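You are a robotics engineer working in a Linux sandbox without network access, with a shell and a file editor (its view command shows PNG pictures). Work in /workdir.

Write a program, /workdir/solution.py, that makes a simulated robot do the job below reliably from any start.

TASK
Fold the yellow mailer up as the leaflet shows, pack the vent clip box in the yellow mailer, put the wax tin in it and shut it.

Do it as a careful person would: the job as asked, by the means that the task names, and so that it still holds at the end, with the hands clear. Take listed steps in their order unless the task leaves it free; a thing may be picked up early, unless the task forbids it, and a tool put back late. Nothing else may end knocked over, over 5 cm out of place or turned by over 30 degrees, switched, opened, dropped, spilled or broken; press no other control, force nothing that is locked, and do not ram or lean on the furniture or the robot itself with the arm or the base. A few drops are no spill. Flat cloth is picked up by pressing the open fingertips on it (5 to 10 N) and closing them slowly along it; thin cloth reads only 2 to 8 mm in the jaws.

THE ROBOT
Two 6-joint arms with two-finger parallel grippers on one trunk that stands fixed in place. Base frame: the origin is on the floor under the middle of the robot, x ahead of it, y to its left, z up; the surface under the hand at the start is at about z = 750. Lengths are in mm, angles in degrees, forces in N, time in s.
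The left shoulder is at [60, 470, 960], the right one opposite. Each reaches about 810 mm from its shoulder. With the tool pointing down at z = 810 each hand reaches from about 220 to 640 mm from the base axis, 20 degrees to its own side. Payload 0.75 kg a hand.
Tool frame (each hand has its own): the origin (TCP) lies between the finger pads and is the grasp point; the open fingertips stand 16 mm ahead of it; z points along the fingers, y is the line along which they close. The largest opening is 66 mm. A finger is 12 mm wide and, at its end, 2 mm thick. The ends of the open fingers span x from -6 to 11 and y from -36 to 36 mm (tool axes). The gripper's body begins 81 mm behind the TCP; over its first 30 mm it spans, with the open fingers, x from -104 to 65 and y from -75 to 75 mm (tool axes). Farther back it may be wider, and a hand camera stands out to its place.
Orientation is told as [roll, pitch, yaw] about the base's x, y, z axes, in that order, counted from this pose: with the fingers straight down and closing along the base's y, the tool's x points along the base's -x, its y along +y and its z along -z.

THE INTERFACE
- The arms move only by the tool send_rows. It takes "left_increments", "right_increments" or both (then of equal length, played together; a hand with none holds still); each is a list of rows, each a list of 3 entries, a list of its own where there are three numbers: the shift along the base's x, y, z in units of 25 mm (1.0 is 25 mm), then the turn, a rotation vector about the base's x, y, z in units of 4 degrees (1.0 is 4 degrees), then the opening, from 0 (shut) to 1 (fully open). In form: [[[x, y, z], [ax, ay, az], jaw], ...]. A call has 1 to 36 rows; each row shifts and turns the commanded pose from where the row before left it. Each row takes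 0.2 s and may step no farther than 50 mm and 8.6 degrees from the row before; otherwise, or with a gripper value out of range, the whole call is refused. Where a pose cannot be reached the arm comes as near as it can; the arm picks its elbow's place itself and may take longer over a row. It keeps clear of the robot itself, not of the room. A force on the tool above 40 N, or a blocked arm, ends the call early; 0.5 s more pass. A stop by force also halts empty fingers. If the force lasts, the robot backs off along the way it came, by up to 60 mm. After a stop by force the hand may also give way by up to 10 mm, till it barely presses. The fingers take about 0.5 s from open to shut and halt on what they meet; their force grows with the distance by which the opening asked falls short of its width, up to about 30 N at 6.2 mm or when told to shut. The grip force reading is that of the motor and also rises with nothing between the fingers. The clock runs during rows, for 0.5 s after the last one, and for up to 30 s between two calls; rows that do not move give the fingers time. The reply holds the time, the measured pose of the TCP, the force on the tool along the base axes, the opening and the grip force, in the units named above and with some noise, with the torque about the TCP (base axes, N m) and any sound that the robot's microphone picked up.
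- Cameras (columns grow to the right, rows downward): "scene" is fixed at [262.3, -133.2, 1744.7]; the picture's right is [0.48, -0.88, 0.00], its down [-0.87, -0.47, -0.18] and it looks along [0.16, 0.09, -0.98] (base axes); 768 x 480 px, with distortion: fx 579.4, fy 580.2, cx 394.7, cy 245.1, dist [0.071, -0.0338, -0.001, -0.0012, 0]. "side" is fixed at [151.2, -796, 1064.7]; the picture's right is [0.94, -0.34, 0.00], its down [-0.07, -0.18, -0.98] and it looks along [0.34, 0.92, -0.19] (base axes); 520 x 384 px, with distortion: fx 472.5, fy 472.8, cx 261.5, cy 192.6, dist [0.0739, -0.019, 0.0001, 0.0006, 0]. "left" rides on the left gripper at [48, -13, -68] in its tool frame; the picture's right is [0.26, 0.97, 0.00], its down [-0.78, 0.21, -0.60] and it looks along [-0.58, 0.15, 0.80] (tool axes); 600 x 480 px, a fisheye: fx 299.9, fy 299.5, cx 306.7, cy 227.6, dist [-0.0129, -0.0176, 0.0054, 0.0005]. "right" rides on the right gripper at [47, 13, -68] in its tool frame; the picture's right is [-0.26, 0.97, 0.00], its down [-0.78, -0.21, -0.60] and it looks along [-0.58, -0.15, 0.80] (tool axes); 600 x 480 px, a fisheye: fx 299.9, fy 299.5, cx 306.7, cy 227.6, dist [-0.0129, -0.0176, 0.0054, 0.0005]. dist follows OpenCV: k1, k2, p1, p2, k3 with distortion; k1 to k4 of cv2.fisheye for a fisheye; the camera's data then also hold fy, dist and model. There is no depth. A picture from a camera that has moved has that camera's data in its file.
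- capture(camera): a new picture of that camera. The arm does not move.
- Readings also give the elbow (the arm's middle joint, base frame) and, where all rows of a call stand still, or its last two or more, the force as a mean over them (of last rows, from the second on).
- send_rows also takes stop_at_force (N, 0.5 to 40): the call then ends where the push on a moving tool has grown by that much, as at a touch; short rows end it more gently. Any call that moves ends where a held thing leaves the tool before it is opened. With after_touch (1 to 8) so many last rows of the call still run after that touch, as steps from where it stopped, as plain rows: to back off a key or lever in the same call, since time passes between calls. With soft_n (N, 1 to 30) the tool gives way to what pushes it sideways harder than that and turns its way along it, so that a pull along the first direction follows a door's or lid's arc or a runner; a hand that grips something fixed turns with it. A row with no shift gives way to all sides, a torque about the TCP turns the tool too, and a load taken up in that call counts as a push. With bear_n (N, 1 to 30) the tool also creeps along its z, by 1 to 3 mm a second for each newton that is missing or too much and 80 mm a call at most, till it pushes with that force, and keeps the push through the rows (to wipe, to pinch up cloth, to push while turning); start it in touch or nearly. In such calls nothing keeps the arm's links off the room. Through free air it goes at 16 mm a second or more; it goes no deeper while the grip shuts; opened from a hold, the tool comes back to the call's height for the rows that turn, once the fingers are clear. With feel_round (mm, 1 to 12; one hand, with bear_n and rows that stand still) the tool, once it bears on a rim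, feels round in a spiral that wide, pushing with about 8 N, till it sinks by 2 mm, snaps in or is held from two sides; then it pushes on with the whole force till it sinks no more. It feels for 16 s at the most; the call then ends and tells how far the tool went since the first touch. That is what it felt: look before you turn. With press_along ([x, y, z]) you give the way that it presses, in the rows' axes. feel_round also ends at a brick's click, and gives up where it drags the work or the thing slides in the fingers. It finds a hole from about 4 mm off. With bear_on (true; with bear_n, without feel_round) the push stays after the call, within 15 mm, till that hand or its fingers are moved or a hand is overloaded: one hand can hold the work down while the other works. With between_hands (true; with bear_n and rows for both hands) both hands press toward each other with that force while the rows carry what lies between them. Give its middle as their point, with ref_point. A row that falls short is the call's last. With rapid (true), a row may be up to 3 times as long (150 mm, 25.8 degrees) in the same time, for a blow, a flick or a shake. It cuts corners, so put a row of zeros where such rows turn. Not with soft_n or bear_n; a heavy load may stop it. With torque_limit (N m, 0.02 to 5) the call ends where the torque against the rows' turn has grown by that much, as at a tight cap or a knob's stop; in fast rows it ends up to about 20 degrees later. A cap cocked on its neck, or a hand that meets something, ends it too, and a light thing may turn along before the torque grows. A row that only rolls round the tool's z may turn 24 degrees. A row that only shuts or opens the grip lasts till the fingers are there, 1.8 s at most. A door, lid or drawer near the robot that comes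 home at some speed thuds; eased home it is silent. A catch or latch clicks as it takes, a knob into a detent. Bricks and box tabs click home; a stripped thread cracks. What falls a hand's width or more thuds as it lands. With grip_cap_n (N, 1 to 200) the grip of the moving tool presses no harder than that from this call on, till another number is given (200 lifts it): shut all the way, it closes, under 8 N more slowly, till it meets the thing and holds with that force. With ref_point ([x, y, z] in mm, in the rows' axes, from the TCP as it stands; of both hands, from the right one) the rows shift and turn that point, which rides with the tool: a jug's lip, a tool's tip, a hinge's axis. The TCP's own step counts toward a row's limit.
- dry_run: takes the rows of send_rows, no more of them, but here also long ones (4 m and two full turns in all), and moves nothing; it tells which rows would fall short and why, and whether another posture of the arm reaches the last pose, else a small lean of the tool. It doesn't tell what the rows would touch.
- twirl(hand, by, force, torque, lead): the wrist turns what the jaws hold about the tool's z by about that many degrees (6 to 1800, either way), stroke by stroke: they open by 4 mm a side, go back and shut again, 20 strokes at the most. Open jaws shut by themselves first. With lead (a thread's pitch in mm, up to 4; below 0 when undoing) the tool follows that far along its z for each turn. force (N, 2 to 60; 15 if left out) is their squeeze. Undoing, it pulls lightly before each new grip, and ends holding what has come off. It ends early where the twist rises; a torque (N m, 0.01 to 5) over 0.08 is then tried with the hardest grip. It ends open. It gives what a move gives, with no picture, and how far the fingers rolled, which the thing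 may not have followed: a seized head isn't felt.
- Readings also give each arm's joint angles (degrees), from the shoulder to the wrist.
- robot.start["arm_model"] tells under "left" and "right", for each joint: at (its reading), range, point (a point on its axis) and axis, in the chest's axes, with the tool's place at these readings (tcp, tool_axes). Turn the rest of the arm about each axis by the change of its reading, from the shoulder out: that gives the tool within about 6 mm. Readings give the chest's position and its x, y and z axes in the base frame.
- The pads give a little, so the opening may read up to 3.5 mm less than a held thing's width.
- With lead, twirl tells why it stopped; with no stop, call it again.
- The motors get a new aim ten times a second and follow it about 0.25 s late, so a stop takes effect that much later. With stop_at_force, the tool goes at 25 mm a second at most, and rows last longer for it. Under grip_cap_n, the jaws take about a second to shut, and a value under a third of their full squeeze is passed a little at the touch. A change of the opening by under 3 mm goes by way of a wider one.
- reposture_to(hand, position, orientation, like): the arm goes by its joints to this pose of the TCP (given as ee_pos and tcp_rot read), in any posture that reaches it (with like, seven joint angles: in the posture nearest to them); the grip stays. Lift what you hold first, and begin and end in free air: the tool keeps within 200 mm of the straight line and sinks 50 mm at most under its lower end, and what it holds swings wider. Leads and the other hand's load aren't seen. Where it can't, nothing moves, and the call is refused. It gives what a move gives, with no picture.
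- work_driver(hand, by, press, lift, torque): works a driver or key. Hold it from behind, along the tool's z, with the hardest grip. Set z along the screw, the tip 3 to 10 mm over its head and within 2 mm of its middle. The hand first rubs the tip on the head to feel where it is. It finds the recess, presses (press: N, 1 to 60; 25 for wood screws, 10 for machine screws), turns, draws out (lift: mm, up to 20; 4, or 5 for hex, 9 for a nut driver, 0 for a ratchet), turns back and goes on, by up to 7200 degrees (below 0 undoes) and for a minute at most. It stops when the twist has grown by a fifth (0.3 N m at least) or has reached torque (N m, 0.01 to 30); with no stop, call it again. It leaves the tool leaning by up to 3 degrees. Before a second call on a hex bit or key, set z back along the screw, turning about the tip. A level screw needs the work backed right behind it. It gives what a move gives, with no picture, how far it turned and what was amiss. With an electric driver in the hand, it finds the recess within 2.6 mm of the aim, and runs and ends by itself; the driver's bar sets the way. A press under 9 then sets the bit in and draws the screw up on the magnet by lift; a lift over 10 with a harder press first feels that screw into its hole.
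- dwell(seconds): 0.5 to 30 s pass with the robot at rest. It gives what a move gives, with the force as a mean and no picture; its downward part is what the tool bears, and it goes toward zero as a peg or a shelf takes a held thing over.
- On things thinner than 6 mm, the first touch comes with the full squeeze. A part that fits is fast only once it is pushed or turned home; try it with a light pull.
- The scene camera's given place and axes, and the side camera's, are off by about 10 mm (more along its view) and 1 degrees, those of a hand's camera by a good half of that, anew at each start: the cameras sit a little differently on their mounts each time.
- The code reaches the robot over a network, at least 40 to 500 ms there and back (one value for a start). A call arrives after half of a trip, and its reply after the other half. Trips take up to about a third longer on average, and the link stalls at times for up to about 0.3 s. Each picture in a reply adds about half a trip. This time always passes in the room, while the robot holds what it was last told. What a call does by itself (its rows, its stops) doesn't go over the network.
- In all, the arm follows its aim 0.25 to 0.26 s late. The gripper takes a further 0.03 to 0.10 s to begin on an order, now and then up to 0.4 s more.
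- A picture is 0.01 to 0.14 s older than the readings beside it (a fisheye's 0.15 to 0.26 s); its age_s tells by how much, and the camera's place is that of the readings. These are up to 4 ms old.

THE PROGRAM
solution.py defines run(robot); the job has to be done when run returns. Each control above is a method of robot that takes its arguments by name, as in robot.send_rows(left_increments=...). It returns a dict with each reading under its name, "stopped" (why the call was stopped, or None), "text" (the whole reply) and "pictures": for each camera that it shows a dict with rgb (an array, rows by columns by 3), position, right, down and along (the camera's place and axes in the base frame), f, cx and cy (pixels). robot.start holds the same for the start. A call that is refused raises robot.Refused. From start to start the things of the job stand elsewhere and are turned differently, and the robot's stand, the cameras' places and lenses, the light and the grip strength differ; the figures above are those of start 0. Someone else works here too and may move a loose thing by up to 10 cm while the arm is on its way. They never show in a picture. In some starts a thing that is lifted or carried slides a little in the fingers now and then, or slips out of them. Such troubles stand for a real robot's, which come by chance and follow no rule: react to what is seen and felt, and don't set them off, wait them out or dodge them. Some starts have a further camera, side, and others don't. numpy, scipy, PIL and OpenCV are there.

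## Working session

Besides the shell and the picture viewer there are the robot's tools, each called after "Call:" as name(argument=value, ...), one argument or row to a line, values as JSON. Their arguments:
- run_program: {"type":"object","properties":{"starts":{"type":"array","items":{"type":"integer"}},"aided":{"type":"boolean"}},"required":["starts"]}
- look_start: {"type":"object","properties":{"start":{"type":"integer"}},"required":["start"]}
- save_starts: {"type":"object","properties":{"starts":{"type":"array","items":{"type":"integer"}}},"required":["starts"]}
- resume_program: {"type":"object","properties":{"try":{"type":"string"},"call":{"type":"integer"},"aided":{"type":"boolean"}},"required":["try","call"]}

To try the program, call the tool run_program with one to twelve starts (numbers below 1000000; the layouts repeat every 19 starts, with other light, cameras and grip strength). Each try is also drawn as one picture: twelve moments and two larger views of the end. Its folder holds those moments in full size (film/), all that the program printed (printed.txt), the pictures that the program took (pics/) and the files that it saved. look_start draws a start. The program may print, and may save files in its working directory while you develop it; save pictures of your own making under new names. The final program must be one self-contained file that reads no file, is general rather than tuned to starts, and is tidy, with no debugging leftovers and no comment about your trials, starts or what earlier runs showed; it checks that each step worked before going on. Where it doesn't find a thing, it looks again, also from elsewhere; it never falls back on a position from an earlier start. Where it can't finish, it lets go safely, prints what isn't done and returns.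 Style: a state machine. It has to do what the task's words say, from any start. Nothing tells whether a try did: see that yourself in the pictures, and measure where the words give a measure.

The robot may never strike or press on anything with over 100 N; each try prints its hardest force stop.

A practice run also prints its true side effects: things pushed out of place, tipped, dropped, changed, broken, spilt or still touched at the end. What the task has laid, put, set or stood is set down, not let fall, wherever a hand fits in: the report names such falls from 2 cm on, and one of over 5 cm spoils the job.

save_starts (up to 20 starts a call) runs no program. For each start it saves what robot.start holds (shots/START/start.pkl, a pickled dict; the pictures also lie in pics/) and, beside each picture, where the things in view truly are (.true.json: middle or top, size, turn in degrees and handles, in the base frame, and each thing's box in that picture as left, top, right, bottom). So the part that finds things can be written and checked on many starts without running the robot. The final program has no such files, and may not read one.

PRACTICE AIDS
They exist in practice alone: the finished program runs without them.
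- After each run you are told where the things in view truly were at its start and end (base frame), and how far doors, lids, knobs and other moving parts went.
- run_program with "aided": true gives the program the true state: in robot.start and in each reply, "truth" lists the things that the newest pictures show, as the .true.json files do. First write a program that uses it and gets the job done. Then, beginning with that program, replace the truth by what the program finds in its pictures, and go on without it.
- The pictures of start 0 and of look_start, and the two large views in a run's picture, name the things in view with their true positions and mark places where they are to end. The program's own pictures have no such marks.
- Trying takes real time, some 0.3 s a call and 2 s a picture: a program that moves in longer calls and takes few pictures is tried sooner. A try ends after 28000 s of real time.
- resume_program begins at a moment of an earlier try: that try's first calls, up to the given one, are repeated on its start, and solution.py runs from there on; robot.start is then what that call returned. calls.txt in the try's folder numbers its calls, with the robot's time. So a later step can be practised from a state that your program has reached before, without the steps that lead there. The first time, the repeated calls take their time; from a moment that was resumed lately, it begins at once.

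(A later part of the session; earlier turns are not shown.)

Call:
run_program(
  starts=[219,220,221,222,223,224,225,226,227,228,229,230],
  aided=false,
)

```text
start 219: the program ran to its end; ended at 157 s after 84 calls; force stops 0; side effects: none; picture: runs/070_start219/film.png
truly, at the start (base frame, mm): yellow mailer middle [380.0, 55.0, 751.0], turned -110.0 degrees; vent clip box middle [549.0, 220.0, 758.0], turned 121.0 degrees; yellow mailer inside top [383.0, 54.0, 753.0], turned -110.0 degrees; wax tin middle [579.0, -158.0, 758.0], turned -117.0 degrees; yellow mailer left front ear middle [347.0, 184.0, 751.0], turned to -0.0 degrees (shut 90.0, open 0.0); yellow mailer left wall top middle [432.0, 202.0, 751.0], turned to -0.0 degrees (shut 90.0, open 0.0); yellow mailer left outer wall middle [421.0, 171.0, 751.0], turned to -0.0 degrees (shut 90.0, open 0.0); yellow mailer left inner wall middle [443.0, 232.0, 751.0], turned to -0.0 degrees (shut 90.0, open 0.0); yellow mailer front wall middle [308.0, 80.0, 751.0], turned to 0.0 degrees (shut 90.0, open 0.0); yellow mailer left back ear middle [487.0, 133.0, 751.0], turned to 0.0 degrees (shut 90.0, open 0.0); green cloth middle [308.0, -466.0, 769.0]; pivot cap middle [315.0, 415.0, 756.0], turned -90.0 degrees; pink cloth middle [461.0, -488.0, 764.0]; yellow mailer back wall middle [451.0, 29.0, 751.0], turned to -0.0 degrees (shut 90.0, open 0.0); yellow mailer left lid wing middle [556.0, 101.0, 751.0], turned to 0.0 degrees (shut 90.0, open 0.0); orange cloth middle [497.0, 440.0, 757.0]
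truly, at the end (base frame, mm): yellow mailer middle [380.0, 55.0, 751.0], turned -110.0 degrees; vent clip box middle [549.0, 220.0, 758.0], turned 121.0 degrees; yellow mailer inside top [383.0, 54.0, 753.0], turned -110.0 degrees; wax tin middle [579.0, -158.0, 758.0], turned -117.0 degrees; pivot cap middle [315.0, 415.0, 756.0], turned -90.0 degrees; green cloth middle [308.0, -466.0, 769.0]; spoiler middle [315.0, 500.0, 758.0], turned -90.0 degrees; yellow mailer left front ear middle [347.0, 184.0, 751.0], turned to -0.0 degrees (shut 90.0, open 0.0); pivot cap middle [380.0, 515.0, 756.0], turned -90.0 degrees; yellow mailer left inner wall middle [443.0, 232.0, 751.0], turned to -0.0 degrees (shut 90.0, open 0.0); yellow mailer left wall top middle [432.0, 202.0, 751.0], turned to -0.0 degrees (shut 90.0, open 0.0); pink cloth middle [461.0, -488.0, 764.0]; yellow mailer left outer wall middle [421.0, 171.0, 751.0], turned to -0.0 degrees (shut 90.0, open 0.0); orange cloth middle [497.0, 440.0, 757.0]; yellow mailer right inner wall middle [316.0, -122.0, 751.0], turned to -0.0 degrees (shut 90.0, open 0.0); cloth tray middle [520.0, 440.0, 757.0], turned -90.0 degrees
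truly, parts that move: yellow mailer left front ear turns from 90 (shut) to 0 (open) degrees: -0 at the start, -0 to -0 on the way, -0 at the end; yellow mailer left wall top turns from 90 (shut) to 0 (open) degrees: -0 at the start, -0 to -0 on the way, -0 at the end; yellow mailer left outer wall turns from 90 (shut) to 0 (open) degrees: -0 at the start, -0 to -0 on the way, -0 at the end; yellow mailer left inner wall turns from 90 (shut) to 0 (open) degrees: -0 at the start, -0 to -0 on the way, -0 at the end; yellow mailer front wall turns from 90 (shut) to 0 (open) degrees: 0 at the start, 0 to 0 on the way, 0 at the end; yellow mailer left back ear turns from 90 (shut) to 0 (open) degrees: 0 at the start, 0 to 0 on the way, 0 at the end; yellow mailer back wall turns from 90 (shut) to 0 (open) degrees: -0 at the start, -0 to -0 on the way, -0 at the end; yellow mailer left lid wing turns from 90 (shut) to 0 (open) degrees: 0 at the start, 0 to 0 on the way, 0 at the end
While finding the mailer: the left camera could not be measured.
While finding the mailer: the left camera could not be measured.
While finding the mailer: the left camera could not be measured.
While finding the mailer: the left camera could not be measured.
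While finding the mailer: the left camera could not be measured.
While finding the mailer: the left camera could not be measured.
Not done: finding the mailer, making room, placing the blank, creasing the front wall, creasing the back wall, standing the front wall up, standing the back wall up, folding the right ears, folding the left ears, folding the left side, folding the right side, packing the vent clip box, packing the wax tin, folding the right wing, folding the left wing, folding the tuck, opening the lid for a new try, shutting the lid, taking the hands away.

start 220: the program ran to its end; ended at 943 s after 370 calls; force stops 0; side effects: none; picture: runs/070_start220/film.png
truly, at the start (base frame, mm): yellow mailer middle [351.0, -79.0, 751.0], turned -87.0 degrees; vent clip box middle [490.0, 161.0, 758.0], turned -86.0 degrees; yellow mailer inside top [355.0, -79.0, 753.0], turned -87.0 degrees; wax tin middle [498.0, -309.0, 758.0], turned -136.0 degrees; yellow mailer left outer wall middle [345.0, 44.0, 751.0], turned to -0.0 degrees (shut 90.0, open 0.0); yellow mailer left wall top middle [343.0, 77.0, 751.0], turned to -0.0 degrees (shut 90.0, open 0.0); yellow mailer left inner wall middle [341.0, 108.0, 751.0], turned to -0.0 degrees (shut 90.0, open 0.0); yellow mailer right inner wall middle [362.0, -267.0, 751.0], turned to -0.0 degrees (shut 90.0, open 0.0); yellow mailer right wall top middle [360.0, -235.0, 751.0], turned to -0.0 degrees (shut 90.0, open 0.0); yellow mailer left front ear middle [271.0, 27.0, 751.0], turned to -0.0 degrees (shut 90.0, open 0.0); yellow mailer left back ear middle [420.0, 35.0, 751.0], turned to 0.0 degrees (shut 90.0, open 0.0); yellow mailer right back ear middle [432.0, -185.0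, 751.0], turned to 0.0 degrees (shut 90.0, open 0.0); yellow mailer right outer wall middle [358.0, -202.0, 751.0], turned to -0.0 degrees (shut 90.0, open 0.0); yellow mailer right lid wing middle [507.0, -174.0, 751.0], turned to 0.0 degrees (shut 90.0, open 0.0); yellow mailer front wall middle [276.0, -83.0, 751.0], turned to 0.0 degrees (shut 90.0, open 0.0); yellow mailer back wall middle [428.0, -75.0, 751.0], turned to -0.0 degrees (shut 90.0, open 0.0)
truly, at the end (base frame, mm): yellow mailer middle [368.0, -5.0, 751.0], turned -89.0 degrees; vent clip box middle [369.0, 29.0, 761.0], turned 0.0 degrees; yellow mailer inside top [372.0, -5.0, 753.0], turned -89.0 degrees; wax tin middle [370.0, -34.0, 761.0], turned -147.0 degrees; pivot cap middle [315.0, 315.0, 756.0], turned -90.0 degrees; spoiler middle [315.0, 400.0, 758.0], turned -90.0 degrees; pivot cap middle [380.0, 415.0, 756.0], turned -90.0 degrees; yellow mailer right wall top middle [369.0, -95.0, 811.0], turned to 78.7 degrees (shut 90.0, open 0.0); orange cloth middle [497.0, 340.0, 757.0]; yellow mailer left wall top middle [366.0, 85.0, 811.0], turned to 80.7 degrees (shut 90.0, open 0.0); yellow mailer right front ear middle [342.0, -95.0, 780.0], turned to 89.4 degrees (shut 90.0, open 0.0); green cloth middle [308.0, -566.0, 769.0]; yellow mailer right outer wall middle [369.0, -98.0, 781.0], turned to 89.6 degrees (shut 90.0, open 0.0); yellow mailer right inner wall middle [369.0, -91.0, 783.0], turned to 100.4 degrees (shut 90.0, open 0.0); yellow mailer right lid wing middle [372.0, -85.0, 787.0], turned to 95.8 degrees (shut 90.0, open 0.0); yellow mailer right back ear middle [395.0, -95.0, 780.0], turned to 89.4 degrees (shut 90.0, open 0.0)
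truly, parts that move: yellow mailer left outer wall turns from 90 (shut) to 0 (open) degrees: -0 at the start, -0.1 to 90.6 on the way, 89.6 at the end; yellow mailer left wall top turns from 90 (shut) to 0 (open) degrees: -0 at the start, -1.5 to 87.9 on the way, 80.7 at the end; yellow mailer left inner wall turns from 90 (shut) to 0 (open) degrees: -0 at the start, -0 to 108.6 on the way, 98.5 at the end; yellow mailer right inner wall turns from 90 (shut) to 0 (open) degrees: -0 at the start, -0 to 108.6 on the way, 100.4 at the end; yellow mailer right wall top turns from 90 (shut) to 0 (open) degrees: -0 at the start, -0.8 to 84.2 on the way, 78.7 at the end; yellow mailer left front ear turns from 90 (shut) to 0 (open) degrees: -0 at the start, -15 to 148.1 on the way, 89.4 at the end; yellow mailer left back ear turns from 90 (shut) to 0 (open) degrees: 0 at the start, -6.1 to 142.9 on the way, 89.9 at the end; yellow mailer right back ear turns from 90 (shut) to 0 (open) degrees: 0 at the start, -6.1 to 143.3 on the way, 89.4 at the end
The mailer is folded, packed and shut.

start 221: the program ran to its end; ended at 946 s after 368 calls; force stops 0; side effects: none; picture: runs/070_start221/film.png
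truly, at the start (base frame, mm): yellow mailer middle [370.0, 75.0, 751.0], turned -84.0 degrees; vent clip box middle [506.0, 272.0, 758.0], turned -175.0 degrees; yellow mailer inside top [374.0, 75.0, 753.0], turned -84.0 degrees; wax tin middle [426.0, -203.0, 758.0], turned -65.0 degrees; yellow mailer left inner wall middle [350.0, 262.0, 751.0], turned to -0.0 degrees (shut 90.0, open 0.0); yellow mailer left wall top middle [354.0, 230.0, 751.0], turned to -0.0 degrees (shut 90.0, open 0.0); yellow mailer left back ear middle [432.0, 192.0, 751.0], turned to 0.0 degrees (shut 90.0, open 0.0); yellow mailer left outer wall middle [357.0, 197.0, 751.0], turned to -0.0 degrees (shut 90.0, open 0.0); yellow mailer left lid wing middle [508.0, 193.0, 751.0], turned to 0.0 degrees (shut 90.0, open 0.0); pivot cap middle [315.0, 415.0, 756.0], turned -90.0 degrees; yellow mailer right front ear middle [307.0, -42.0, 751.0], turned to -0.0 degrees (shut 90.0, open 0.0); orange cloth middle [497.0, 440.0, 757.0]; yellow mailer left front ear middle [284.0, 177.0, 751.0], turned to -0.0 degrees (shut 90.0, open 0.0); yellow mailer right wall top middle [386.0, -80.0, 751.0], turned to -0.0 degrees (shut 90.0, open 0.0); yellow mailer right inner wall middle [389.0, -112.0, 751.0], turned to -0.0 degrees (shut 90.0, open 0.0); cloth tray middle [520.0, 440.0, 757.0], turned -90.0 degrees
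truly, at the end (base frame, mm): yellow mailer middle [363.0, 24.0, 751.0], turned -91.0 degrees; vent clip box middle [361.0, 60.0, 761.0], turned -176.0 degrees; yellow mailer inside top [367.0, 24.0, 753.0], turned -91.0 degrees; wax tin middle [368.0, -5.0, 761.0], turned -74.0 degrees; pivot cap middle [315.0, 415.0, 756.0], turned -90.0 degrees; green cloth middle [308.0, -466.0, 769.0]; yellow mailer left wall top middle [364.0, 114.0, 811.0], turned to 78.5 degrees (shut 90.0, open 0.0); spoiler middle [315.0, 500.0, 758.0], turned -90.0 degrees; yellow mailer left front ear middle [337.0, 114.0, 780.0], turned to 89.4 degrees (shut 90.0, open 0.0); yellow mailer left outer wall middle [364.0, 117.0, 781.0], turned to 89.6 degrees (shut 90.0, open 0.0); pivot cap middle [380.0, 515.0, 756.0], turned -90.0 degrees; yellow mailer left inner wall middle [364.0, 110.0, 783.0], turned to 100.6 degrees (shut 90.0, open 0.0); yellow mailer left lid wing middle [368.0, 103.0, 787.0], turned to 95.6 degrees (shut 90.0, open 0.0); pink cloth middle [461.0, -488.0, 764.0]; yellow mailer left back ear middle [391.0, 113.0, 780.0], turned to 89.4 degrees (shut 90.0, open 0.0); orange cloth middle [497.0, 440.0, 757.0]
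truly, parts that move: yellow mailer left inner wall turns from 90 (shut) to 0 (open) degrees: -0 at the start, -0 to 108 on the way, 100.6 at the end; yellow mailer left wall top turns from 90 (shut) to 0 (open) degrees: -0 at the start, -1.4 to 92.6 on the way, 78.5 at the end; yellow mailer left back ear turns from 90 (shut) to 0 (open) degrees: 0 at the start, -5.9 to 145.5 on the way, 89.4 at the end; yellow mailer left outer wall turns from 90 (shut) to 0 (open) degrees: -0 at the start, -0.1 to 90.6 on the way, 89.6 at the end; yellow mailer left lid wing turns from 90 (shut) to 0 (open) degrees: 0 at the start, 0 to 161.8 on the way, 95.6 at the end; yellow mailer right front ear turns from 90 (shut) to 0 (open) degrees: -0 at the start, -11.2 to 144.5 on the way, 89.4 at the end; yellow mailer left front ear turns from 90 (shut) to 0 (open) degrees: -0 at the start, -11.2 to 146.6 on the way, 89.4 at the end; yellow mailer right wall top turns from 90 (shut) to 0 (open) degrees: -0 at the start, -1 to 83.4 on the way, 78.6 at the end
The mailer is folded, packed and shut.

start 222: the program ran to its end; ended at 935 s after 379 calls; force stops 0; side effects: none; picture: runs/070_start222/film.png
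truly, at the start (base frame, mm): yellow mailer middle [400.0, 25.0, 751.0], turned -91.0 degrees; vent clip box middle [561.0, 213.0, 758.0], turned -38.0 degrees; yellow mailer inside top [404.0, 25.0, 753.0], turned -91.0 degrees; wax tin middle [479.0, -226.0, 758.0], turned 122.0 degrees; yellow mailer right inner wall middle [395.0, -163.0, 751.0], turned to -0.0 degrees (shut 90.0, open 0.0); yellow mailer right wall top middle [396.0, -131.0, 751.0], turned to -0.0 degrees (shut 90.0, open 0.0); yellow mailer right outer wall middle [397.0, -98.0, 751.0], turned to -0.0 degrees (shut 90.0, open 0.0); yellow mailer right front ear middle [323.0, -83.0, 751.0], turned to -0.0 degrees (shut 90.0, open 0.0); yellow mailer right back ear middle [472.0, -87.0, 751.0], turned to 0.0 degrees (shut 90.0, open 0.0); yellow mailer left front ear middle [328.0, 137.0, 751.0], turned to -0.0 degrees (shut 90.0, open 0.0); yellow mailer left outer wall middle [402.0, 148.0, 751.0], turned to -0.0 degrees (shut 90.0, open 0.0); yellow mailer left wall top middle [403.0, 181.0, 751.0], turned to -0.0 degrees (shut 90.0, open 0.0); yellow mailer right lid wing middle [547.0, -81.0, 751.0], turned to 0.0 degrees (shut 90.0, open 0.0); yellow mailer left inner wall middle [404.0, 213.0, 751.0], turned to -0.0 degrees (shut 90.0, open 0.0); yellow mailer front wall middle [324.0, 27.0, 751.0], turned to 0.0 degrees (shut 90.0, open 0.0); yellow mailer back wall middle [476.0, 23.0, 751.0], turned to -0.0 degrees (shut 90.0, open 0.0)
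truly, at the end (base frame, mm): yellow mailer middle [366.0, 23.0, 751.0], turned -90.0 degrees; vent clip box middle [371.0, 64.0, 761.0], turned -1.0 degrees; yellow mailer inside top [370.0, 23.0, 753.0], turned -90.0 degrees; wax tin middle [368.0, -2.0, 761.0], turned 110.0 degrees; pivot cap middle [315.0, 415.0, 756.0], turned -90.0 degrees; green cloth middle [308.0, -466.0, 769.0]; spoiler middle [315.0, 500.0, 758.0], turned -90.0 degrees; yellow mailer left wall top middle [365.0, 113.0, 811.0], turned to 78.0 degrees (shut 90.0, open 0.0); pivot cap middle [380.0, 515.0, 756.0], turned -90.0 degrees; yellow mailer left front ear middle [338.0, 113.0, 780.0], turned to 89.4 degrees (shut 90.0, open 0.0); yellow mailer left outer wall middle [365.0, 117.0, 781.0], turned to 89.6 degrees (shut 90.0, open 0.0); yellow mailer left inner wall middle [365.0, 109.0, 783.0], turned to 101.1 degrees (shut 90.0, open 0.0); yellow mailer left lid wing middle [370.0, 103.0, 787.0], turned to 95.3 degrees (shut 90.0, open 0.0); pink cloth middle [461.0, -488.0, 764.0]; yellow mailer left back ear middle [392.0, 113.0, 780.0], turned to 89.4 degrees (shut 90.0, open 0.0); yellow mailer right wall top middle [366.0, -67.0, 811.0], turned to 77.8 degrees (shut 90.0, open 0.0)
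truly, parts that move: yellow mailer right inner wall turns from 90 (shut) to 0 (open) degrees: -0 at the start, -0 to 108.8 on the way, 101.3 at the end; yellow mailer right wall top turns from 90 (shut) to 0 (open) degrees: -0 at the start, -1 to 81.6 on the way, 77.8 at the end; yellow mailer right outer wall turns from 90 (shut) to 0 (open) degrees: -0 at the start, -0 to 90.9 on the way, 89.6 at the end; yellow mailer right front ear turns from 90 (shut) to 0 (open) degrees: -0 at the start, -20.8 to 151 on the way, 89.4 at the end; yellow mailer right back ear turns from 90 (shut) to 0 (open) degrees: 0 at the start, -6.5 to 142.7 on the way, 89.4 at the end; yellow mailer left front ear turns from 90 (shut) to 0 (open) degrees: -0 at the start, -20.8 to 149.2 on the way, 89.4 at the end; yellow mailer left outer wall turns from 90 (shut) to 0 (open) degrees: -0 at the start, -0.2 to 90.6 on the way, 89.6 at the end; yellow mailer left wall top turns from 90 (shut) to 0 (open) degrees: -0 at the start, -1.4 to 92.2 on the way, 78 at the end
The mailer is folded, packed and shut.

start 223: the program ran to its end; ended at 918 s after 361 calls; force stops 0; side effects: none; picture: runs/070_start223/film.png
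truly, at the start (base frame, mm): yellow mailer middle [370.0, 50.0, 751.0], turned -90.0 degrees; vent clip box middle [470.0, 282.0, 758.0], turned 16.0 degrees; yellow mailer inside top [374.0, 50.0, 753.0], turned -90.0 degrees; wax tin middle [354.0, -222.0, 758.0], turned -72.0 degrees; yellow mailer left wall top middle [370.0, 206.0, 751.0], turned to -0.0 degrees (shut 90.0, open 0.0); yellow mailer left outer wall middle [370.0, 173.0, 751.0], turned to -0.0 degrees (shut 90.0, open 0.0); yellow mailer left inner wall middle [371.0, 238.0, 751.0], turned to -0.0 degrees (shut 90.0, open 0.0); yellow mailer left front ear middle [296.0, 160.0, 751.0], turned to -0.0 degrees (shut 90.0, open 0.0); yellow mailer left back ear middle [445.0, 160.0, 751.0], turned to 0.0 degrees (shut 90.0, open 0.0); yellow mailer left lid wing middle [520.0, 153.0, 751.0], turned to 0.0 degrees (shut 90.0, open 0.0); yellow mailer right front ear middle [296.0, -60.0, 751.0], turned to -0.0 degrees (shut 90.0, open 0.0); yellow mailer front wall middle [294.0, 50.0, 751.0], turned to 0.0 degrees (shut 90.0, open 0.0); yellow mailer back wall middle [446.0, 50.0, 751.0], turned to -0.0 degrees (shut 90.0, open 0.0); yellow mailer right outer wall middle [370.0, -73.0, 751.0], turned to -0.0 degrees (shut 90.0, open 0.0); yellow mailer right wall top middle [370.0, -106.0, 751.0], turned to -0.0 degrees (shut 90.0, open 0.0); yellow mailer right inner wall middle [370.0, -138.0, 751.0], turned to -0.0 degrees (shut 90.0, open 0.0)
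truly, at the end (base frame, mm): yellow mailer middle [365.0, 27.0, 751.0], turned -91.0 degrees; vent clip box middle [365.0, 76.0, 761.0], turned 9.0 degrees; yellow mailer inside top [369.0, 26.0, 753.0], turned -91.0 degrees; wax tin middle [369.0, 0.0, 761.0], turned -82.0 degrees; pivot cap middle [315.0, 415.0, 756.0], turned -90.0 degrees; green cloth middle [308.0, -466.0, 769.0]; spoiler middle [315.0, 500.0, 758.0], turned -90.0 degrees; yellow mailer left wall top middle [367.0, 117.0, 811.0], turned to 81.5 degrees (shut 90.0, open 0.0); pivot cap middle [380.0, 515.0, 756.0], turned -90.0 degrees; yellow mailer left front ear middle [340.0, 117.0, 780.0], turned to 89.4 degrees (shut 90.0, open 0.0); yellow mailer left outer wall middle [367.0, 120.0, 781.0], turned to 89.6 degrees (shut 90.0, open 0.0); yellow mailer left inner wall middle [367.0, 113.0, 783.0], turned to 97.8 degrees (shut 90.0, open 0.0); yellow mailer left lid wing middle [372.0, 107.0, 787.0], turned to 94.9 degrees (shut 90.0, open 0.0); yellow mailer left back ear middle [394.0, 116.0, 780.0], turned to 89.4 degrees (shut 90.0, open 0.0); pink cloth middle [461.0, -488.0, 764.0]; orange cloth middle [497.0, 440.0, 757.0]
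truly, parts that move: yellow mailer left wall top turns from 90 (shut) to 0 (open) degrees: -0 at the start, -1.4 to 96.4 on the way, 81.5 at the end; yellow mailer left outer wall turns from 90 (shut) to 0 (open) degrees: -0 at the start, -0.2 to 90.6 on the way, 89.6 at the end; yellow mailer left inner wall turns from 90 (shut) to 0 (open) degrees: -0 at the start, -0 to 103.4 on the way, 97.8 at the end; yellow mailer left front ear turns from 90 (shut) to 0 (open) degrees: -0 at the start, -17.7 to 151.9 on the way, 89.4 at the end; yellow mailer left back ear turns from 90 (shut) to 0 (open) degrees: 0 at the start, -4.7 to 146.1 on the way, 89.4 at the end; yellow mailer left lid wing turns from 90 (shut) to 0 (open) degrees: 0 at the start, 0 to 163.4 on the way, 94.9 at the end; yellow mailer right front ear turns from 90 (shut) to 0 (open) degrees: -0 at the start, -17.7 to 144.9 on the way, 89.4 at the end; yellow mailer front wall turns from 90 (shut) to 0 (open) degrees: 0 at the start, 0 to 144.5 on the way, 89.2 at the end
The mailer is folded, packed and shut.

start 224: the program ran to its end; ended at 885 s after 324 calls; force stops 0; side effects: none; picture: runs/070_start224/film.png
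truly, at the start (base frame, mm): yellow mailer middle [367.0, 131.0, 751.0], turned -81.0 degrees; vent clip box middle [499.0, 333.0, 758.0], turned -18.0 degrees; yellow mailer inside top [371.0, 132.0, 753.0], turned -81.0 degrees; wax tin middle [495.0, -61.0, 758.0], turned 146.0 degrees; yellow mailer left outer wall middle [349.0, 253.0, 751.0], turned to -0.0 degrees (shut 90.0, open 0.0); yellow mailer left wall top middle [344.0, 285.0, 751.0], turned to -0.0 degrees (shut 90.0, open 0.0); yellow mailer left front ear middle [277.0, 229.0, 751.0], turned to -0.0 degrees (shut 90.0, open 0.0); yellow mailer left inner wall middle [339.0, 317.0, 751.0], turned to -0.0 degrees (shut 90.0, open 0.0); yellow mailer left back ear middle [425.0, 251.0, 751.0], turned to 0.0 degrees (shut 90.0, open 0.0); pink cloth middle [461.0, -438.0, 764.0]; yellow mailer front wall middle [292.0, 120.0, 751.0], turned to 0.0 degrees (shut 90.0, open 0.0); green cloth middle [308.0, -416.0, 769.0]; yellow mailer back wall middle [443.0, 142.0, 751.0], turned to -0.0 degrees (shut 90.0, open 0.0); yellow mailer left lid wing middle [500.0, 255.0, 751.0], turned to 0.0 degrees (shut 90.0, open 0.0); pivot cap middle [315.0, 465.0, 756.0], turned -90.0 degrees; yellow mailer lid middle [516.0, 153.0, 751.0], turned to -0.0 degrees (shut 90.0, open 0.0)
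truly, at the end (base frame, mm): yellow mailer middle [356.0, 27.0, 751.0], turned -90.0 degrees; vent clip box middle [499.0, 333.0, 758.0], turned -18.0 degrees; yellow mailer inside top [360.0, 27.0, 753.0], turned -90.0 degrees; wax tin middle [558.0, -173.0, 758.0], turned 142.0 degrees; yellow mailer right lid wing middle [419.0, -77.0, 853.0], turned to 1.0 degrees (shut 90.0, open 0.0); yellow mailer left lid wing middle [421.0, 130.0, 853.0], turned to 1.2 degrees (shut 90.0, open 0.0); yellow mailer right wall top middle [355.0, -63.0, 811.0], turned to 80.0 degrees (shut 90.0, open 0.0); yellow mailer left wall top middle [356.0, 116.0, 811.0], turned to 77.8 degrees (shut 90.0, open 0.0); yellow mailer right outer wall middle [355.0, -66.0, 781.0], turned to 89.9 degrees (shut 90.0, open 0.0); yellow mailer right front ear middle [324.0, -63.0, 783.0], turned to 89.4 degrees (shut 90.0, open 0.0); yellow mailer left front ear middle [325.0, 117.0, 783.0], turned to 89.7 degrees (shut 90.0, open 0.0); yellow mailer left outer wall middle [356.0, 120.0, 781.0], turned to 90.2 degrees (shut 90.0, open 0.0); yellow mailer right inner wall middle [355.0, -59.0, 783.0], turned to 99.2 degrees (shut 90.0, open 0.0); yellow mailer left inner wall middle [356.0, 113.0, 783.0], turned to 101.3 degrees (shut 90.0, open 0.0); yellow mailer right back ear middle [387.0, -63.0, 783.0], turned to 89.4 degrees (shut 90.0, open 0.0); yellow mailer left back ear middle [388.0, 117.0, 783.0], turned to 89.7 degrees (shut 90.0, open 0.0)
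truly, parts that move: yellow mailer left outer wall turns from 90 (shut) to 0 (open) degrees: -0 at the start, -0.1 to 90.4 on the way, 90.2 at the end; yellow mailer left wall top turns from 90 (shut) to 0 (open) degrees: -0 at the start, -0.8 to 85.1 on the way, 77.8 at the end; yellow mailer left front ear turns from 90 (shut) to 0 (open) degrees: -0 at the start, -14.6 to 146.6 on the way, 89.7 at the end; yellow mailer left inner wall turns from 90 (shut) to 0 (open) degrees: -0 at the start, -0 to 107.8 on the way, 101.3 at the end; yellow mailer left back ear turns from 90 (shut) to 0 (open) degrees: 0 at the start, -5.4 to 144.3 on the way, 89.7 at the end; yellow mailer front wall turns from 90 (shut) to 0 (open) degrees: 0 at the start, 0 to 143.5 on the way, 79.7 at the end; yellow mailer back wall turns from 90 (shut) to 0 (open) degrees: -0 at the start, -0 to 138.3 on the way, 79.5 at the end; yellow mailer left lid wing turns from 90 (shut) to 0 (open) degrees: 0 at the start, 0 to 1.3 on the way, 1.2 at the end
While making room: the wax tin is not in the fingers.
While packing the vent clip box: a pose was out of reach.
While packing the vent clip box: a pose was out of reach.
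While packing the vent clip box: a pose was out of reach.
While packing the vent clip box: a pose was out of reach.
While packing the vent clip box: a pose was out of reach.
While packing the vent clip box: a pose was out of reach.
Not done: packing the vent clip box, packing the wax tin, folding the right wing, folding the left wing, folding the tuck, opening the lid for a new try, shutting the lid, taking the hands away.

start 225: the program ran to its end; ended at 949 s after 339 calls; force stops 0; side effects: none; picture: runs/070_start225/film.png
truly, at the start (base frame, mm): yellow mailer middle [350.0, -22.0, 751.0], turned -76.0 degrees; vent clip box middle [556.0, 219.0, 758.0], turned 84.0 degrees; yellow mailer inside top [354.0, -21.0, 753.0], turned -76.0 degrees; wax tin middle [466.0, -286.0, 758.0], turned 36.0 degrees; yellow mailer left wall top middle [314.0, 130.0, 751.0], turned to -0.0 degrees (shut 90.0, open 0.0); yellow mailer left outer wall middle [321.0, 98.0, 751.0], turned to -0.0 degrees (shut 90.0, open 0.0); yellow mailer right front ear middle [303.0, -146.0, 751.0], turned to -0.0 degrees (shut 90.0, open 0.0); yellow mailer left inner wall middle [306.0, 161.0, 751.0], turned to -0.0 degrees (shut 90.0, open 0.0); yellow mailer right outer wall middle [379.0, -141.0, 751.0], turned to -0.0 degrees (shut 90.0, open 0.0); yellow mailer left back ear middle [397.0, 103.0, 751.0], turned to 0.0 degrees (shut 90.0, open 0.0); yellow mailer right wall top middle [386.0, -173.0, 751.0], turned to -0.0 degrees (shut 90.0, open 0.0); yellow mailer left front ear middle [252.0, 68.0, 751.0], turned to -0.0 degrees (shut 90.0, open 0.0); yellow mailer right inner wall middle [394.0, -204.0, 751.0], turned to -0.0 degrees (shut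 90.0, open 0.0); yellow mailer front wall middle [276.0, -39.0, 751.0], turned to 0.0 degrees (shut 90.0, open 0.0); yellow mailer right back ear middle [448.0, -111.0, 751.0], turned to 0.0 degrees (shut 90.0, open 0.0); yellow mailer left lid wing middle [472.0, 114.0, 751.0], turned to 0.0 degrees (shut 90.0, open 0.0)
truly, at the end (base frame, mm): yellow mailer middle [362.0, -12.0, 751.0], turned -90.0 degrees; vent clip box middle [368.0, 26.0, 761.0], turned 177.0 degrees; yellow mailer inside top [366.0, -12.0, 753.0], turned -90.0 degrees; wax tin middle [367.0, -39.0, 761.0], turned 25.0 degrees; pivot cap middle [315.0, 365.0, 756.0], turned -90.0 degrees; spoiler middle [315.0, 450.0, 758.0], turned -90.0 degrees; pivot cap middle [380.0, 465.0, 756.0], turned -90.0 degrees; green cloth middle [308.0, -516.0, 769.0]; yellow mailer right wall top middle [362.0, -102.0, 811.0], turned to 78.6 degrees (shut 90.0, open 0.0); orange cloth middle [497.0, 390.0, 757.0]; yellow mailer right front ear middle [335.0, -102.0, 780.0], turned to 89.4 degrees (shut 90.0, open 0.0); yellow mailer left wall top middle [362.0, 78.0, 811.0], turned to 80.8 degrees (shut 90.0, open 0.0); yellow mailer right outer wall middle [362.0, -106.0, 781.0], turned to 89.6 degrees (shut 90.0, open 0.0); yellow mailer right inner wall middle [362.0, -99.0, 783.0], turned to 100.5 degrees (shut 90.0, open 0.0); yellow mailer right lid wing middle [364.0, -92.0, 787.0], turned to 95.6 degrees (shut 90.0, open 0.0); yellow mailer right back ear middle [388.0, -102.0, 779.0], turned to 89.4 degrees (shut 90.0, open 0.0)
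truly, parts that move: yellow mailer left wall top turns from 90 (shut) to 0 (open) degrees: -0 at the start, -1.4 to 92.5 on the way, 80.8 at the end; yellow mailer left outer wall turns from 90 (shut) to 0 (open) degrees: -0 at the start, -0.1 to 90.6 on the way, 89.6 at the end; yellow mailer right front ear turns from 90 (shut) to 0 (open) degrees: -0 at the start, -16.5 to 148.4 on the way, 89.4 at the end; yellow mailer left inner wall turns from 90 (shut) to 0 (open) degrees: -0 at the start, -0 to 108.7 on the way, 98.4 at the end; yellow mailer right outer wall turns from 90 (shut) to 0 (open) degrees: -0 at the start, -0.2 to 90.6 on the way, 89.6 at the end; yellow mailer left back ear turns from 90 (shut) to 0 (open) degrees: 0 at the start, -6.7 to 145.1 on the way, 89.4 at the end; yellow mailer right wall top turns from 90 (shut) to 0 (open) degrees: -0 at the start, -0.9 to 84.4 on the way, 78.6 at the end; yellow mailer left front ear turns from 90 (shut) to 0 (open) degrees: -0 at the start, -16.5 to 148.3 on the way, 89.4 at the end
The mailer is folded, packed and shut.

start 226: the program ran to its end; ended at 915 s after 360 calls; force stops 0; side effects: none; picture: runs/070_start226/film.png
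truly, at the start (base frame, mm): yellow mailer middle [368.0, -57.0, 751.0], turned -99.0 degrees; vent clip box middle [560.0, 216.0, 758.0], turned 115.0 degrees; yellow mailer inside top [372.0, -58.0, 753.0], turned -99.0 degrees; wax tin middle [577.0, -281.0, 758.0], turned -51.0 degrees; yellow mailer right wall top middle [343.0, -211.0, 751.0], turned to -0.0 degrees (shut 90.0, open 0.0); yellow mailer right outer wall middle [348.0, -179.0, 751.0], turned to -0.0 degrees (shut 90.0, open 0.0); yellow mailer right inner wall middle [338.0, -243.0, 751.0], turned to -0.0 degrees (shut 90.0, open 0.0); yellow mailer left front ear middle [313.0, 63.0, 751.0], turned to -0.0 degrees (shut 90.0, open 0.0); yellow mailer left outer wall middle [388.0, 64.0, 751.0], turned to -0.0 degrees (shut 90.0, open 0.0); yellow mailer left wall top middle [394.0, 96.0, 751.0], turned to -0.0 degrees (shut 90.0, open 0.0); yellow mailer left inner wall middle [399.0, 128.0, 751.0], turned to -0.0 degrees (shut 90.0, open 0.0); yellow mailer right back ear middle [424.0, -178.0, 751.0], turned to 0.0 degrees (shut 90.0, open 0.0); yellow mailer right front ear middle [277.0, -154.0, 751.0], turned to -0.0 degrees (shut 90.0, open 0.0); yellow mailer left back ear middle [460.0, 39.0, 751.0], turned to 0.0 degrees (shut 90.0, open 0.0); yellow mailer front wall middle [294.0, -45.0, 751.0], turned to 0.0 degrees (shut 90.0, open 0.0); yellow mailer right lid wing middle [499.0, -184.0, 751.0], turned to 0.0 degrees (shut 90.0, open 0.0)
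truly, at the end (base frame, mm): yellow mailer middle [346.0, -24.0, 751.0], turned -91.0 degrees; vent clip box middle [352.0, 21.0, 761.0], turned 175.0 degrees; yellow mailer inside top [350.0, -24.0, 753.0], turned -91.0 degrees; wax tin middle [351.0, -50.0, 761.0], turned -63.0 degrees; pivot cap middle [315.0, 365.0, 756.0], turned -90.0 degrees; spoiler middle [315.0, 450.0, 758.0], turned -90.0 degrees; pivot cap middle [380.0, 465.0, 756.0], turned -90.0 degrees; green cloth middle [308.0, -516.0, 769.0]; yellow mailer right wall top middle [345.0, -114.0, 811.0], turned to 78.9 degrees (shut 90.0, open 0.0); yellow mailer right outer wall middle [345.0, -118.0, 781.0], turned to 89.6 degrees (shut 90.0, open 0.0); yellow mailer right front ear middle [318.0, -114.0, 780.0], turned to 89.4 degrees (shut 90.0, open 0.0); yellow mailer right inner wall middle [345.0, -111.0, 783.0], turned to 100.3 degrees (shut 90.0, open 0.0); orange cloth middle [497.0, 391.0, 757.0]; yellow mailer right lid wing middle [350.0, -104.0, 787.0], turned to 96.9 degrees (shut 90.0, open 0.0); yellow mailer right back ear middle [372.0, -115.0, 780.0], turned to 89.4 degrees (shut 90.0, open 0.0); yellow mailer left wall top middle [347.0, 66.0, 811.0], turned to 81.4 degrees (shut 90.0, open 0.0)
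truly, parts that move: yellow mailer right wall top turns from 90 (shut) to 0 (open) degrees: -0 at the start, -1 to 84.2 on the way, 78.9 at the end; yellow mailer right outer wall turns from 90 (shut) to 0 (open) degrees: -0 at the start, -0 to 90.7 on the way, 89.6 at the end; yellow mailer right inner wall turns from 90 (shut) to 0 (open) degrees: -0 at the start, -0 to 108.8 on the way, 100.3 at the end; yellow mailer left front ear turns from 90 (shut) to 0 (open) degrees: -0 at the start, -16.1 to 149.2 on the way, 89.4 at the end; yellow mailer left outer wall turns from 90 (shut) to 0 (open) degrees: -0 at the start, -0.1 to 90.5 on the way, 89.6 at the end; yellow mailer left wall top turns from 90 (shut) to 0 (open) degrees: -0 at the start, -1.4 to 98.9 on the way, 81.4 at the end; yellow mailer left inner wall turns from 90 (shut) to 0 (open) degrees: -0 at the start, -0 to 101.2 on the way, 97.9 at the end; yellow mailer right back ear turns from 90 (shut) to 0 (open) degrees: 0 at the start, -5.9 to 145.8 on the way, 89.4 at the end
The mailer is folded, packed and shut.

start 227: the program ran to its end; ended at 956 s after 389 calls; force stops 0; side effects: none; picture: runs/070_start227/film.png
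truly, at the start (base frame, mm): yellow mailer middle [348.0, -52.0, 751.0], turned -100.0 degrees; vent clip box middle [485.0, 141.0, 758.0], turned -14.0 degrees; yellow mailer inside top [352.0, -53.0, 753.0], turned -100.0 degrees; wax tin middle [407.0, -275.0, 758.0], turned 179.0 degrees; yellow mailer right back ear middle [404.0, -173.0, 751.0], turned to 0.0 degrees (shut 90.0, open 0.0); yellow mailer right outer wall middle [328.0, -174.0, 751.0], turned to -0.0 degrees (shut 90.0, open 0.0); yellow mailer right wall top middle [323.0, -206.0, 751.0], turned to -0.0 degrees (shut 90.0, open 0.0); yellow mailer right inner wall middle [317.0, -238.0, 751.0], turned to -0.0 degrees (shut 90.0, open 0.0); yellow mailer right lid wing middle [479.0, -179.0, 751.0], turned to 0.0 degrees (shut 90.0, open 0.0); yellow mailer right front ear middle [257.0, -148.0, 751.0], turned to -0.0 degrees (shut 90.0, open 0.0); yellow mailer back wall middle [424.0, -65.0, 751.0], turned to -0.0 degrees (shut 90.0, open 0.0); yellow mailer lid middle [497.0, -77.0, 751.0], turned to -0.0 degrees (shut 90.0, open 0.0); yellow mailer front wall middle [274.0, -40.0, 751.0], turned to 0.0 degrees (shut 90.0, open 0.0); yellow mailer left front ear middle [293.0, 69.0, 751.0], turned to -0.0 degrees (shut 90.0, open 0.0); yellow mailer tuck flap middle [567.0, -89.0, 751.0], turned to -0.0 degrees (shut 90.0, open 0.0); yellow mailer left outer wall middle [369.0, 69.0, 751.0], turned to -0.0 degrees (shut 90.0, open 0.0)
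truly, at the end (base frame, mm): yellow mailer middle [364.0, -6.0, 751.0], turned -90.0 degrees; vent clip box middle [367.0, 32.0, 761.0], turned -1.0 degrees; yellow mailer inside top [368.0, -6.0, 753.0], turned -90.0 degrees; wax tin middle [371.0, -31.0, 761.0], turned 170.0 degrees; pivot cap middle [315.0, 315.0, 756.0], turned -90.0 degrees; spoiler middle [315.0, 400.0, 758.0], turned -90.0 degrees; pivot cap middle [380.0, 415.0, 756.0], turned -90.0 degrees; yellow mailer right wall top middle [365.0, -96.0, 811.0], turned to 81.7 degrees (shut 90.0, open 0.0); yellow mailer left wall top middle [363.0, 85.0, 811.0], turned to 81.0 degrees (shut 90.0, open 0.0); orange cloth middle [497.0, 341.0, 757.0]; yellow mailer right front ear middle [338.0, -96.0, 780.0], turned to 89.4 degrees (shut 90.0, open 0.0); green cloth middle [308.0, -566.0, 769.0]; yellow mailer right outer wall middle [365.0, -99.0, 781.0], turned to 89.6 degrees (shut 90.0, open 0.0); yellow mailer right inner wall middle [365.0, -92.0, 783.0], turned to 97.5 degrees (shut 90.0, open 0.0); yellow mailer right lid wing middle [368.0, -86.0, 787.0], turned to 95.1 degrees (shut 90.0, open 0.0); yellow mailer right back ear middle [391.0, -95.0, 779.0], turned to 89.4 degrees (shut 90.0, open 0.0)
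truly, parts that move: yellow mailer right back ear turns from 90 (shut) to 0 (open) degrees: 0 at the start, -4.9 to 142.7 on the way, 89.4 at the end; yellow mailer right outer wall turns from 90 (shut) to 0 (open) degrees: -0 at the start, -0.1 to 90.6 on the way, 89.6 at the end; yellow mailer right wall top turns from 90 (shut) to 0 (open) degrees: -0 at the start, -0.8 to 85 on the way, 81.7 at the end; yellow mailer right inner wall turns from 90 (shut) to 0 (open) degrees: -0 at the start, -0 to 106 on the way, 97.5 at the end; yellow mailer right lid wing turns from 90 (shut) to 0 (open) degrees: 0 at the start, 0 to 161.7 on the way, 95.1 at the end; yellow mailer right front ear turns from 90 (shut) to 0 (open) degrees: -0 at the start, -10.5 to 147.9 on the way, 89.4 at the end; yellow mailer back wall turns from 90 (shut) to 0 (open) degrees: -0 at the start, -0 to 138 on the way, 91.3 at the end; yellow mailer lid turns from 90 (shut) to 0 (open) degrees: -0 at the start, -0.3 to 92.9 on the way, 92.8 at the end
The mailer is folded, packed and shut.

start 228: the program ran to its end; ended at 882 s after 370 calls; force stops 0; side effects: none; picture: runs/070_start228/film.png
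truly, at the start (base frame, mm): yellow mailer middle [361.0, 2.0, 751.0], turned -79.0 degrees; vent clip box middle [459.0, 228.0, 758.0], turned -75.0 degrees; yellow mailer inside top [365.0, 2.0, 753.0], turned -79.0 degrees; wax tin middle [540.0, -219.0, 758.0], turned 13.0 degrees; yellow mailer left inner wall middle [326.0, 186.0, 751.0], turned to -0.0 degrees (shut 90.0, open 0.0); yellow mailer left wall top middle [332.0, 155.0, 751.0], turned to -0.0 degrees (shut 90.0, open 0.0); yellow mailer left outer wall middle [338.0, 122.0, 751.0], turned to -0.0 degrees (shut 90.0, open 0.0); yellow mailer left back ear middle [413.0, 124.0, 751.0], turned to 0.0 degrees (shut 90.0, open 0.0); yellow mailer right inner wall middle [396.0, -183.0, 751.0], turned to -0.0 degrees (shut 90.0, open 0.0); yellow mailer right wall top middle [390.0, -151.0, 751.0], turned to -0.0 degrees (shut 90.0, open 0.0); yellow mailer left lid wing middle [489.0, 131.0, 751.0], turned to 0.0 degrees (shut 90.0, open 0.0); yellow mailer right outer wall middle [384.0, -119.0, 751.0], turned to -0.0 degrees (shut 90.0, open 0.0); yellow mailer left front ear middle [267.0, 96.0, 751.0], turned to -0.0 degrees (shut 90.0, open 0.0); yellow mailer right front ear middle [308.0, -120.0, 751.0], turned to -0.0 degrees (shut 90.0, open 0.0); yellow mailer right back ear middle [455.0, -93.0, 751.0], turned to 0.0 degrees (shut 90.0, open 0.0); yellow mailer back wall middle [436.0, 16.0, 751.0], turned to -0.0 degrees (shut 90.0, open 0.0)
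truly, at the end (base frame, mm): yellow mailer middle [361.0, 1.0, 752.0], turned -90.0 degrees; vent clip box middle [367.0, 43.0, 762.0], turned -5.0 degrees; yellow mailer inside top [365.0, 1.0, 753.0], turned -90.0 degrees; wax tin middle [367.0, -24.0, 761.0], turned 0.0 degrees; pivot cap middle [315.0, 365.0, 756.0], turned -90.0 degrees; spoiler middle [315.0, 450.0, 758.0], turned -90.0 degrees; pivot cap middle [380.0, 465.0, 756.0], turned -90.0 degrees; green cloth middle [308.0, -516.0, 769.0]; yellow mailer right wall top middle [361.0, -89.0, 811.0], turned to 80.6 degrees (shut 90.0, open 0.0); yellow mailer left wall top middle [362.0, 91.0, 810.0], turned to 95.0 degrees (shut 90.0, open 0.0); orange cloth middle [497.0, 390.0, 757.0]; yellow mailer left front ear middle [335.0, 91.0, 780.0], turned to 89.4 degrees (shut 90.0, open 0.0); yellow mailer right front ear middle [334.0, -89.0, 780.0], turned to 89.4 degrees (shut 90.0, open 0.0); yellow mailer left outer wall middle [362.0, 94.0, 781.0], turned to 89.6 degrees (shut 90.0, open 0.0); yellow mailer right outer wall middle [361.0, -93.0, 781.0], turned to 89.6 degrees (shut 90.0, open 0.0); yellow mailer right inner wall middle [361.0, -86.0, 783.0], turned to 98.6 degrees (shut 90.0, open 0.0)
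truly, parts that move: yellow mailer left inner wall turns from 90 (shut) to 0 (open) degrees: -0 at the start, -0 to 100.1 on the way, 85 at the end; yellow mailer left wall top turns from 90 (shut) to 0 (open) degrees: -0 at the start, -1.3 to 96.8 on the way, 95 at the end; yellow mailer left outer wall turns from 90 (shut) to 0 (open) degrees: -0 at the start, -0.1 to 90.6 on the way, 89.6 at the end; yellow mailer left back ear turns from 90 (shut) to 0 (open) degrees: 0 at the start, -5.5 to 148 on the way, 89.4 at the end; yellow mailer right inner wall turns from 90 (shut) to 0 (open) degrees: -0 at the start, -0 to 108.1 on the way, 98.6 at the end; yellow mailer right wall top turns from 90 (shut) to 0 (open) degrees: -0 at the start, -0.8 to 83.5 on the way, 80.6 at the end; yellow mailer left lid wing turns from 90 (shut) to 0 (open) degrees: 0 at the start, 0 to 163 on the way, 95.9 at the end; yellow mailer right outer wall turns from 90 (shut) to 0 (open) degrees: -0 at the start, -0 to 90.8 on the way, 89.6 at the end
The mailer is folded, packed and shut.

start 229: the program ran to its end; ended at 990 s after 407 calls; force stops 0; side effects: none; picture: runs/070_start229/film.png
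truly, at the start (base frame, mm): yellow mailer middle [353.0, 0.0, 751.0], turned -69.0 degrees; vent clip box middle [478.0, 285.0, 758.0], turned -34.0 degrees; yellow mailer inside top [357.0, 1.0, 753.0], turned -69.0 degrees; wax tin middle [531.0, -134.0, 758.0], turned -68.0 degrees; yellow mailer left wall top middle [298.0, 146.0, 751.0], turned to -0.0 degrees (shut 90.0, open 0.0); yellow mailer left inner wall middle [287.0, 175.0, 751.0], turned to -0.0 degrees (shut 90.0, open 0.0); yellow mailer left outer wall middle [310.0, 115.0, 751.0], turned to -0.0 degrees (shut 90.0, open 0.0); yellow mailer right front ear middle [322.0, -130.0, 751.0], turned to -0.0 degrees (shut 90.0, open 0.0); yellow mailer left back ear middle [384.0, 129.0, 751.0], turned to 0.0 degrees (shut 90.0, open 0.0); yellow mailer right outer wall middle [396.0, -115.0, 751.0], turned to -0.0 degrees (shut 90.0, open 0.0); yellow mailer right wall top middle [408.0, -146.0, 751.0], turned to -0.0 degrees (shut 90.0, open 0.0); yellow mailer left front ear middle [245.0, 76.0, 751.0], turned to -0.0 degrees (shut 90.0, open 0.0); yellow mailer right inner wall middle [419.0, -176.0, 751.0], turned to -0.0 degrees (shut 90.0, open 0.0); yellow mailer front wall middle [282.0, -27.0, 751.0], turned to 0.0 degrees (shut 90.0, open 0.0); yellow mailer left lid wing middle [457.0, 149.0, 751.0], turned to 0.0 degrees (shut 90.0, open 0.0); yellow mailer right back ear middle [461.0, -77.0, 751.0], turned to 0.0 degrees (shut 90.0, open 0.0)
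truly, at the end (base frame, mm): yellow mailer middle [362.0, -1.0, 751.0], turned -89.0 degrees; vent clip box middle [365.0, 35.0, 761.0], turned 0.0 degrees; yellow mailer inside top [366.0, -1.0, 753.0], turned -89.0 degrees; wax tin middle [372.0, -30.0, 761.0], turned -78.0 degrees; pivot cap middle [315.0, 415.0, 756.0], turned -90.0 degrees; green cloth middle [308.0, -466.0, 769.0]; spoiler middle [315.0, 500.0, 758.0], turned -90.0 degrees; yellow mailer right wall top middle [363.0, -92.0, 811.0], turned to 77.9 degrees (shut 90.0, open 0.0); yellow mailer left wall top middle [361.0, 89.0, 811.0], turned to 80.4 degrees (shut 90.0, open 0.0); pivot cap middle [380.0, 515.0, 756.0], turned -90.0 degrees; pink cloth middle [461.0, -488.0, 764.0]; yellow mailer right front ear middle [336.0, -92.0, 780.0], turned to 89.4 degrees (shut 90.0, open 0.0); yellow mailer left front ear middle [334.0, 88.0, 780.0], turned to 89.4 degrees (shut 90.0, open 0.0); yellow mailer right outer wall middle [363.0, -95.0, 781.0], turned to 89.7 degrees (shut 90.0, open 0.0); yellow mailer left outer wall middle [361.0, 92.0, 781.0], turned to 89.6 degrees (shut 90.0, open 0.0); orange cloth middle [497.0, 440.0, 757.0]
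truly, parts that move: yellow mailer left wall top turns from 90 (shut) to 0 (open) degrees: -0 at the start, -1.5 to 92.4 on the way, 80.4 at the end; yellow mailer left inner wall turns from 90 (shut) to 0 (open) degrees: -0 at the start, -0 to 105.8 on the way, 98.8 at the end; yellow mailer left outer wall turns from 90 (shut) to 0 (open) degrees: -0 at the start, -0.1 to 90.6 on the way, 89.6 at the end; yellow mailer right front ear turns from 90 (shut) to 0 (open) degrees: -0 at the start, -16.6 to 152.7 on the way, 89.4 at the end; yellow mailer left back ear turns from 90 (shut) to 0 (open) degrees: 0 at the start, -5.2 to 146.1 on the way, 89.4 at the end; yellow mailer right outer wall turns from 90 (shut) to 0 (open) degrees: -0 at the start, -0 to 90.9 on the way, 89.7 at the end; yellow mailer right wall top turns from 90 (shut) to 0 (open) degrees: -0 at the start, -0.8 to 83.1 on the way, 77.9 at the end; yellow mailer left front ear turns from 90 (shut) to 0 (open) degrees: -0 at the start, -16.6 to 150.5 on the way, 89.4 at the end
The mailer is folded, packed and shut.

start 230: the program ran to its end; ended at 853 s after 339 calls; force stops 0; side effects: none; picture: runs/070_start230/film.png
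truly, at the start (base frame, mm): yellow mailer middle [349.0, 65.0, 751.0], turned -106.0 degrees; vent clip box middle [538.0, 235.0, 758.0], turned 8.0 degrees; yellow mailer inside top [353.0, 64.0, 753.0], turned -106.0 degrees; wax tin middle [555.0, -213.0, 758.0], turned -40.0 degrees; yellow mailer right wall top middle [307.0, -85.0, 751.0], turned to -0.0 degrees (shut 90.0, open 0.0); yellow mailer right inner wall middle [298.0, -116.0, 751.0], turned to -0.0 degrees (shut 90.0, open 0.0); yellow mailer right outer wall middle [316.0, -54.0, 751.0], turned to -0.0 degrees (shut 90.0, open 0.0); yellow mailer right back ear middle [391.0, -61.0, 751.0], turned to 0.0 degrees (shut 90.0, open 0.0); yellow mailer right front ear middle [247.0, -21.0, 751.0], turned to -0.0 degrees (shut 90.0, open 0.0); yellow mailer right lid wing middle [465.0, -75.0, 751.0], turned to 0.0 degrees (shut 90.0, open 0.0); yellow mailer front wall middle [276.0, 85.0, 751.0], turned to 0.0 degrees (shut 90.0, open 0.0); yellow mailer back wall middle [422.0, 44.0, 751.0], turned to -0.0 degrees (shut 90.0, open 0.0); yellow mailer left front ear middle [307.0, 191.0, 751.0], turned to -0.0 degrees (shut 90.0, open 0.0); yellow mailer left outer wall middle [382.0, 183.0, 751.0], turned to -0.0 degrees (shut 90.0, open 0.0); yellow mailer lid middle [494.0, 24.0, 751.0], turned to -0.0 degrees (shut 90.0, open 0.0); yellow mailer left wall top middle [391.0, 215.0, 751.0], turned to -0.0 degrees (shut 90.0, open 0.0)
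truly, at the end (base frame, mm): yellow mailer middle [365.0, 30.0, 752.0], turned -90.0 degrees; vent clip box middle [368.0, 66.0, 762.0], turned -2.0 degrees; yellow mailer inside top [369.0, 30.0, 753.0], turned -90.0 degrees; wax tin middle [370.0, 2.0, 761.0], turned -51.0 degrees; green cloth middle [308.0, -416.0, 769.0]; pivot cap middle [315.0, 465.0, 756.0], turned -90.0 degrees; yellow mailer left wall top middle [365.0, 120.0, 810.0], turned to 95.0 degrees (shut 90.0, open 0.0); yellow mailer left front ear middle [338.0, 120.0, 780.0], turned to 89.4 degrees (shut 90.0, open 0.0); pink cloth middle [461.0, -438.0, 764.0]; yellow mailer left outer wall middle [365.0, 124.0, 781.0], turned to 89.5 degrees (shut 90.0, open 0.0); yellow mailer left inner wall middle [365.0, 117.0, 781.0], turned to 84.3 degrees (shut 90.0, open 0.0); yellow mailer left lid wing middle [368.0, 110.0, 787.0], turned to 96.0 degrees (shut 90.0, open 0.0); spoiler middle [315.0, 550.0, 758.0], turned -90.0 degrees; yellow mailer left back ear middle [391.0, 120.0, 779.0], turned to 89.4 degrees (shut 90.0, open 0.0); yellow mailer right wall top middle [365.0, -60.0, 811.0], turned to 79.4 degrees (shut 90.0, open 0.0); pivot cap middle [380.0, 565.0, 756.0], turned -90.0 degrees
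truly, parts that move: yellow mailer right wall top turns from 90 (shut) to 0 (open) degrees: -0 at the start, -0.8 to 83.9 on the way, 79.4 at the end; yellow mailer right inner wall turns from 90 (shut) to 0 (open) degrees: -0 at the start, -0 to 108.3 on the way, 99.8 at the end; yellow mailer right outer wall turns from 90 (shut) to 0 (open) degrees: -0 at the start, -0 to 90.6 on the way, 89.6 at the end; yellow mailer right back ear turns from 90 (shut) to 0 (open) degrees: 0 at the start, -5.1 to 139.1 on the way, 89.4 at the end; yellow mailer right front ear turns from 90 (shut) to 0 (open) degrees: -0 at the start, -13.7 to 147.4 on the way, 89.4 at the end; yellow mailer right lid wing turns from 90 (shut) to 0 (open) degrees: 0 at the start, 0 to 165.4 on the way, 96.7 at the end; yellow mailer front wall turns from 90 (shut) to 0 (open) degrees: 0 at the start, 0 to 143 on the way, 89.2 at the end; yellow mailer back wall turns from 90 (shut) to 0 (open) degrees: -0 at the start, -0 to 138.1 on the way, 83.2 at the end
The mailer is folded, packed and shut.
```

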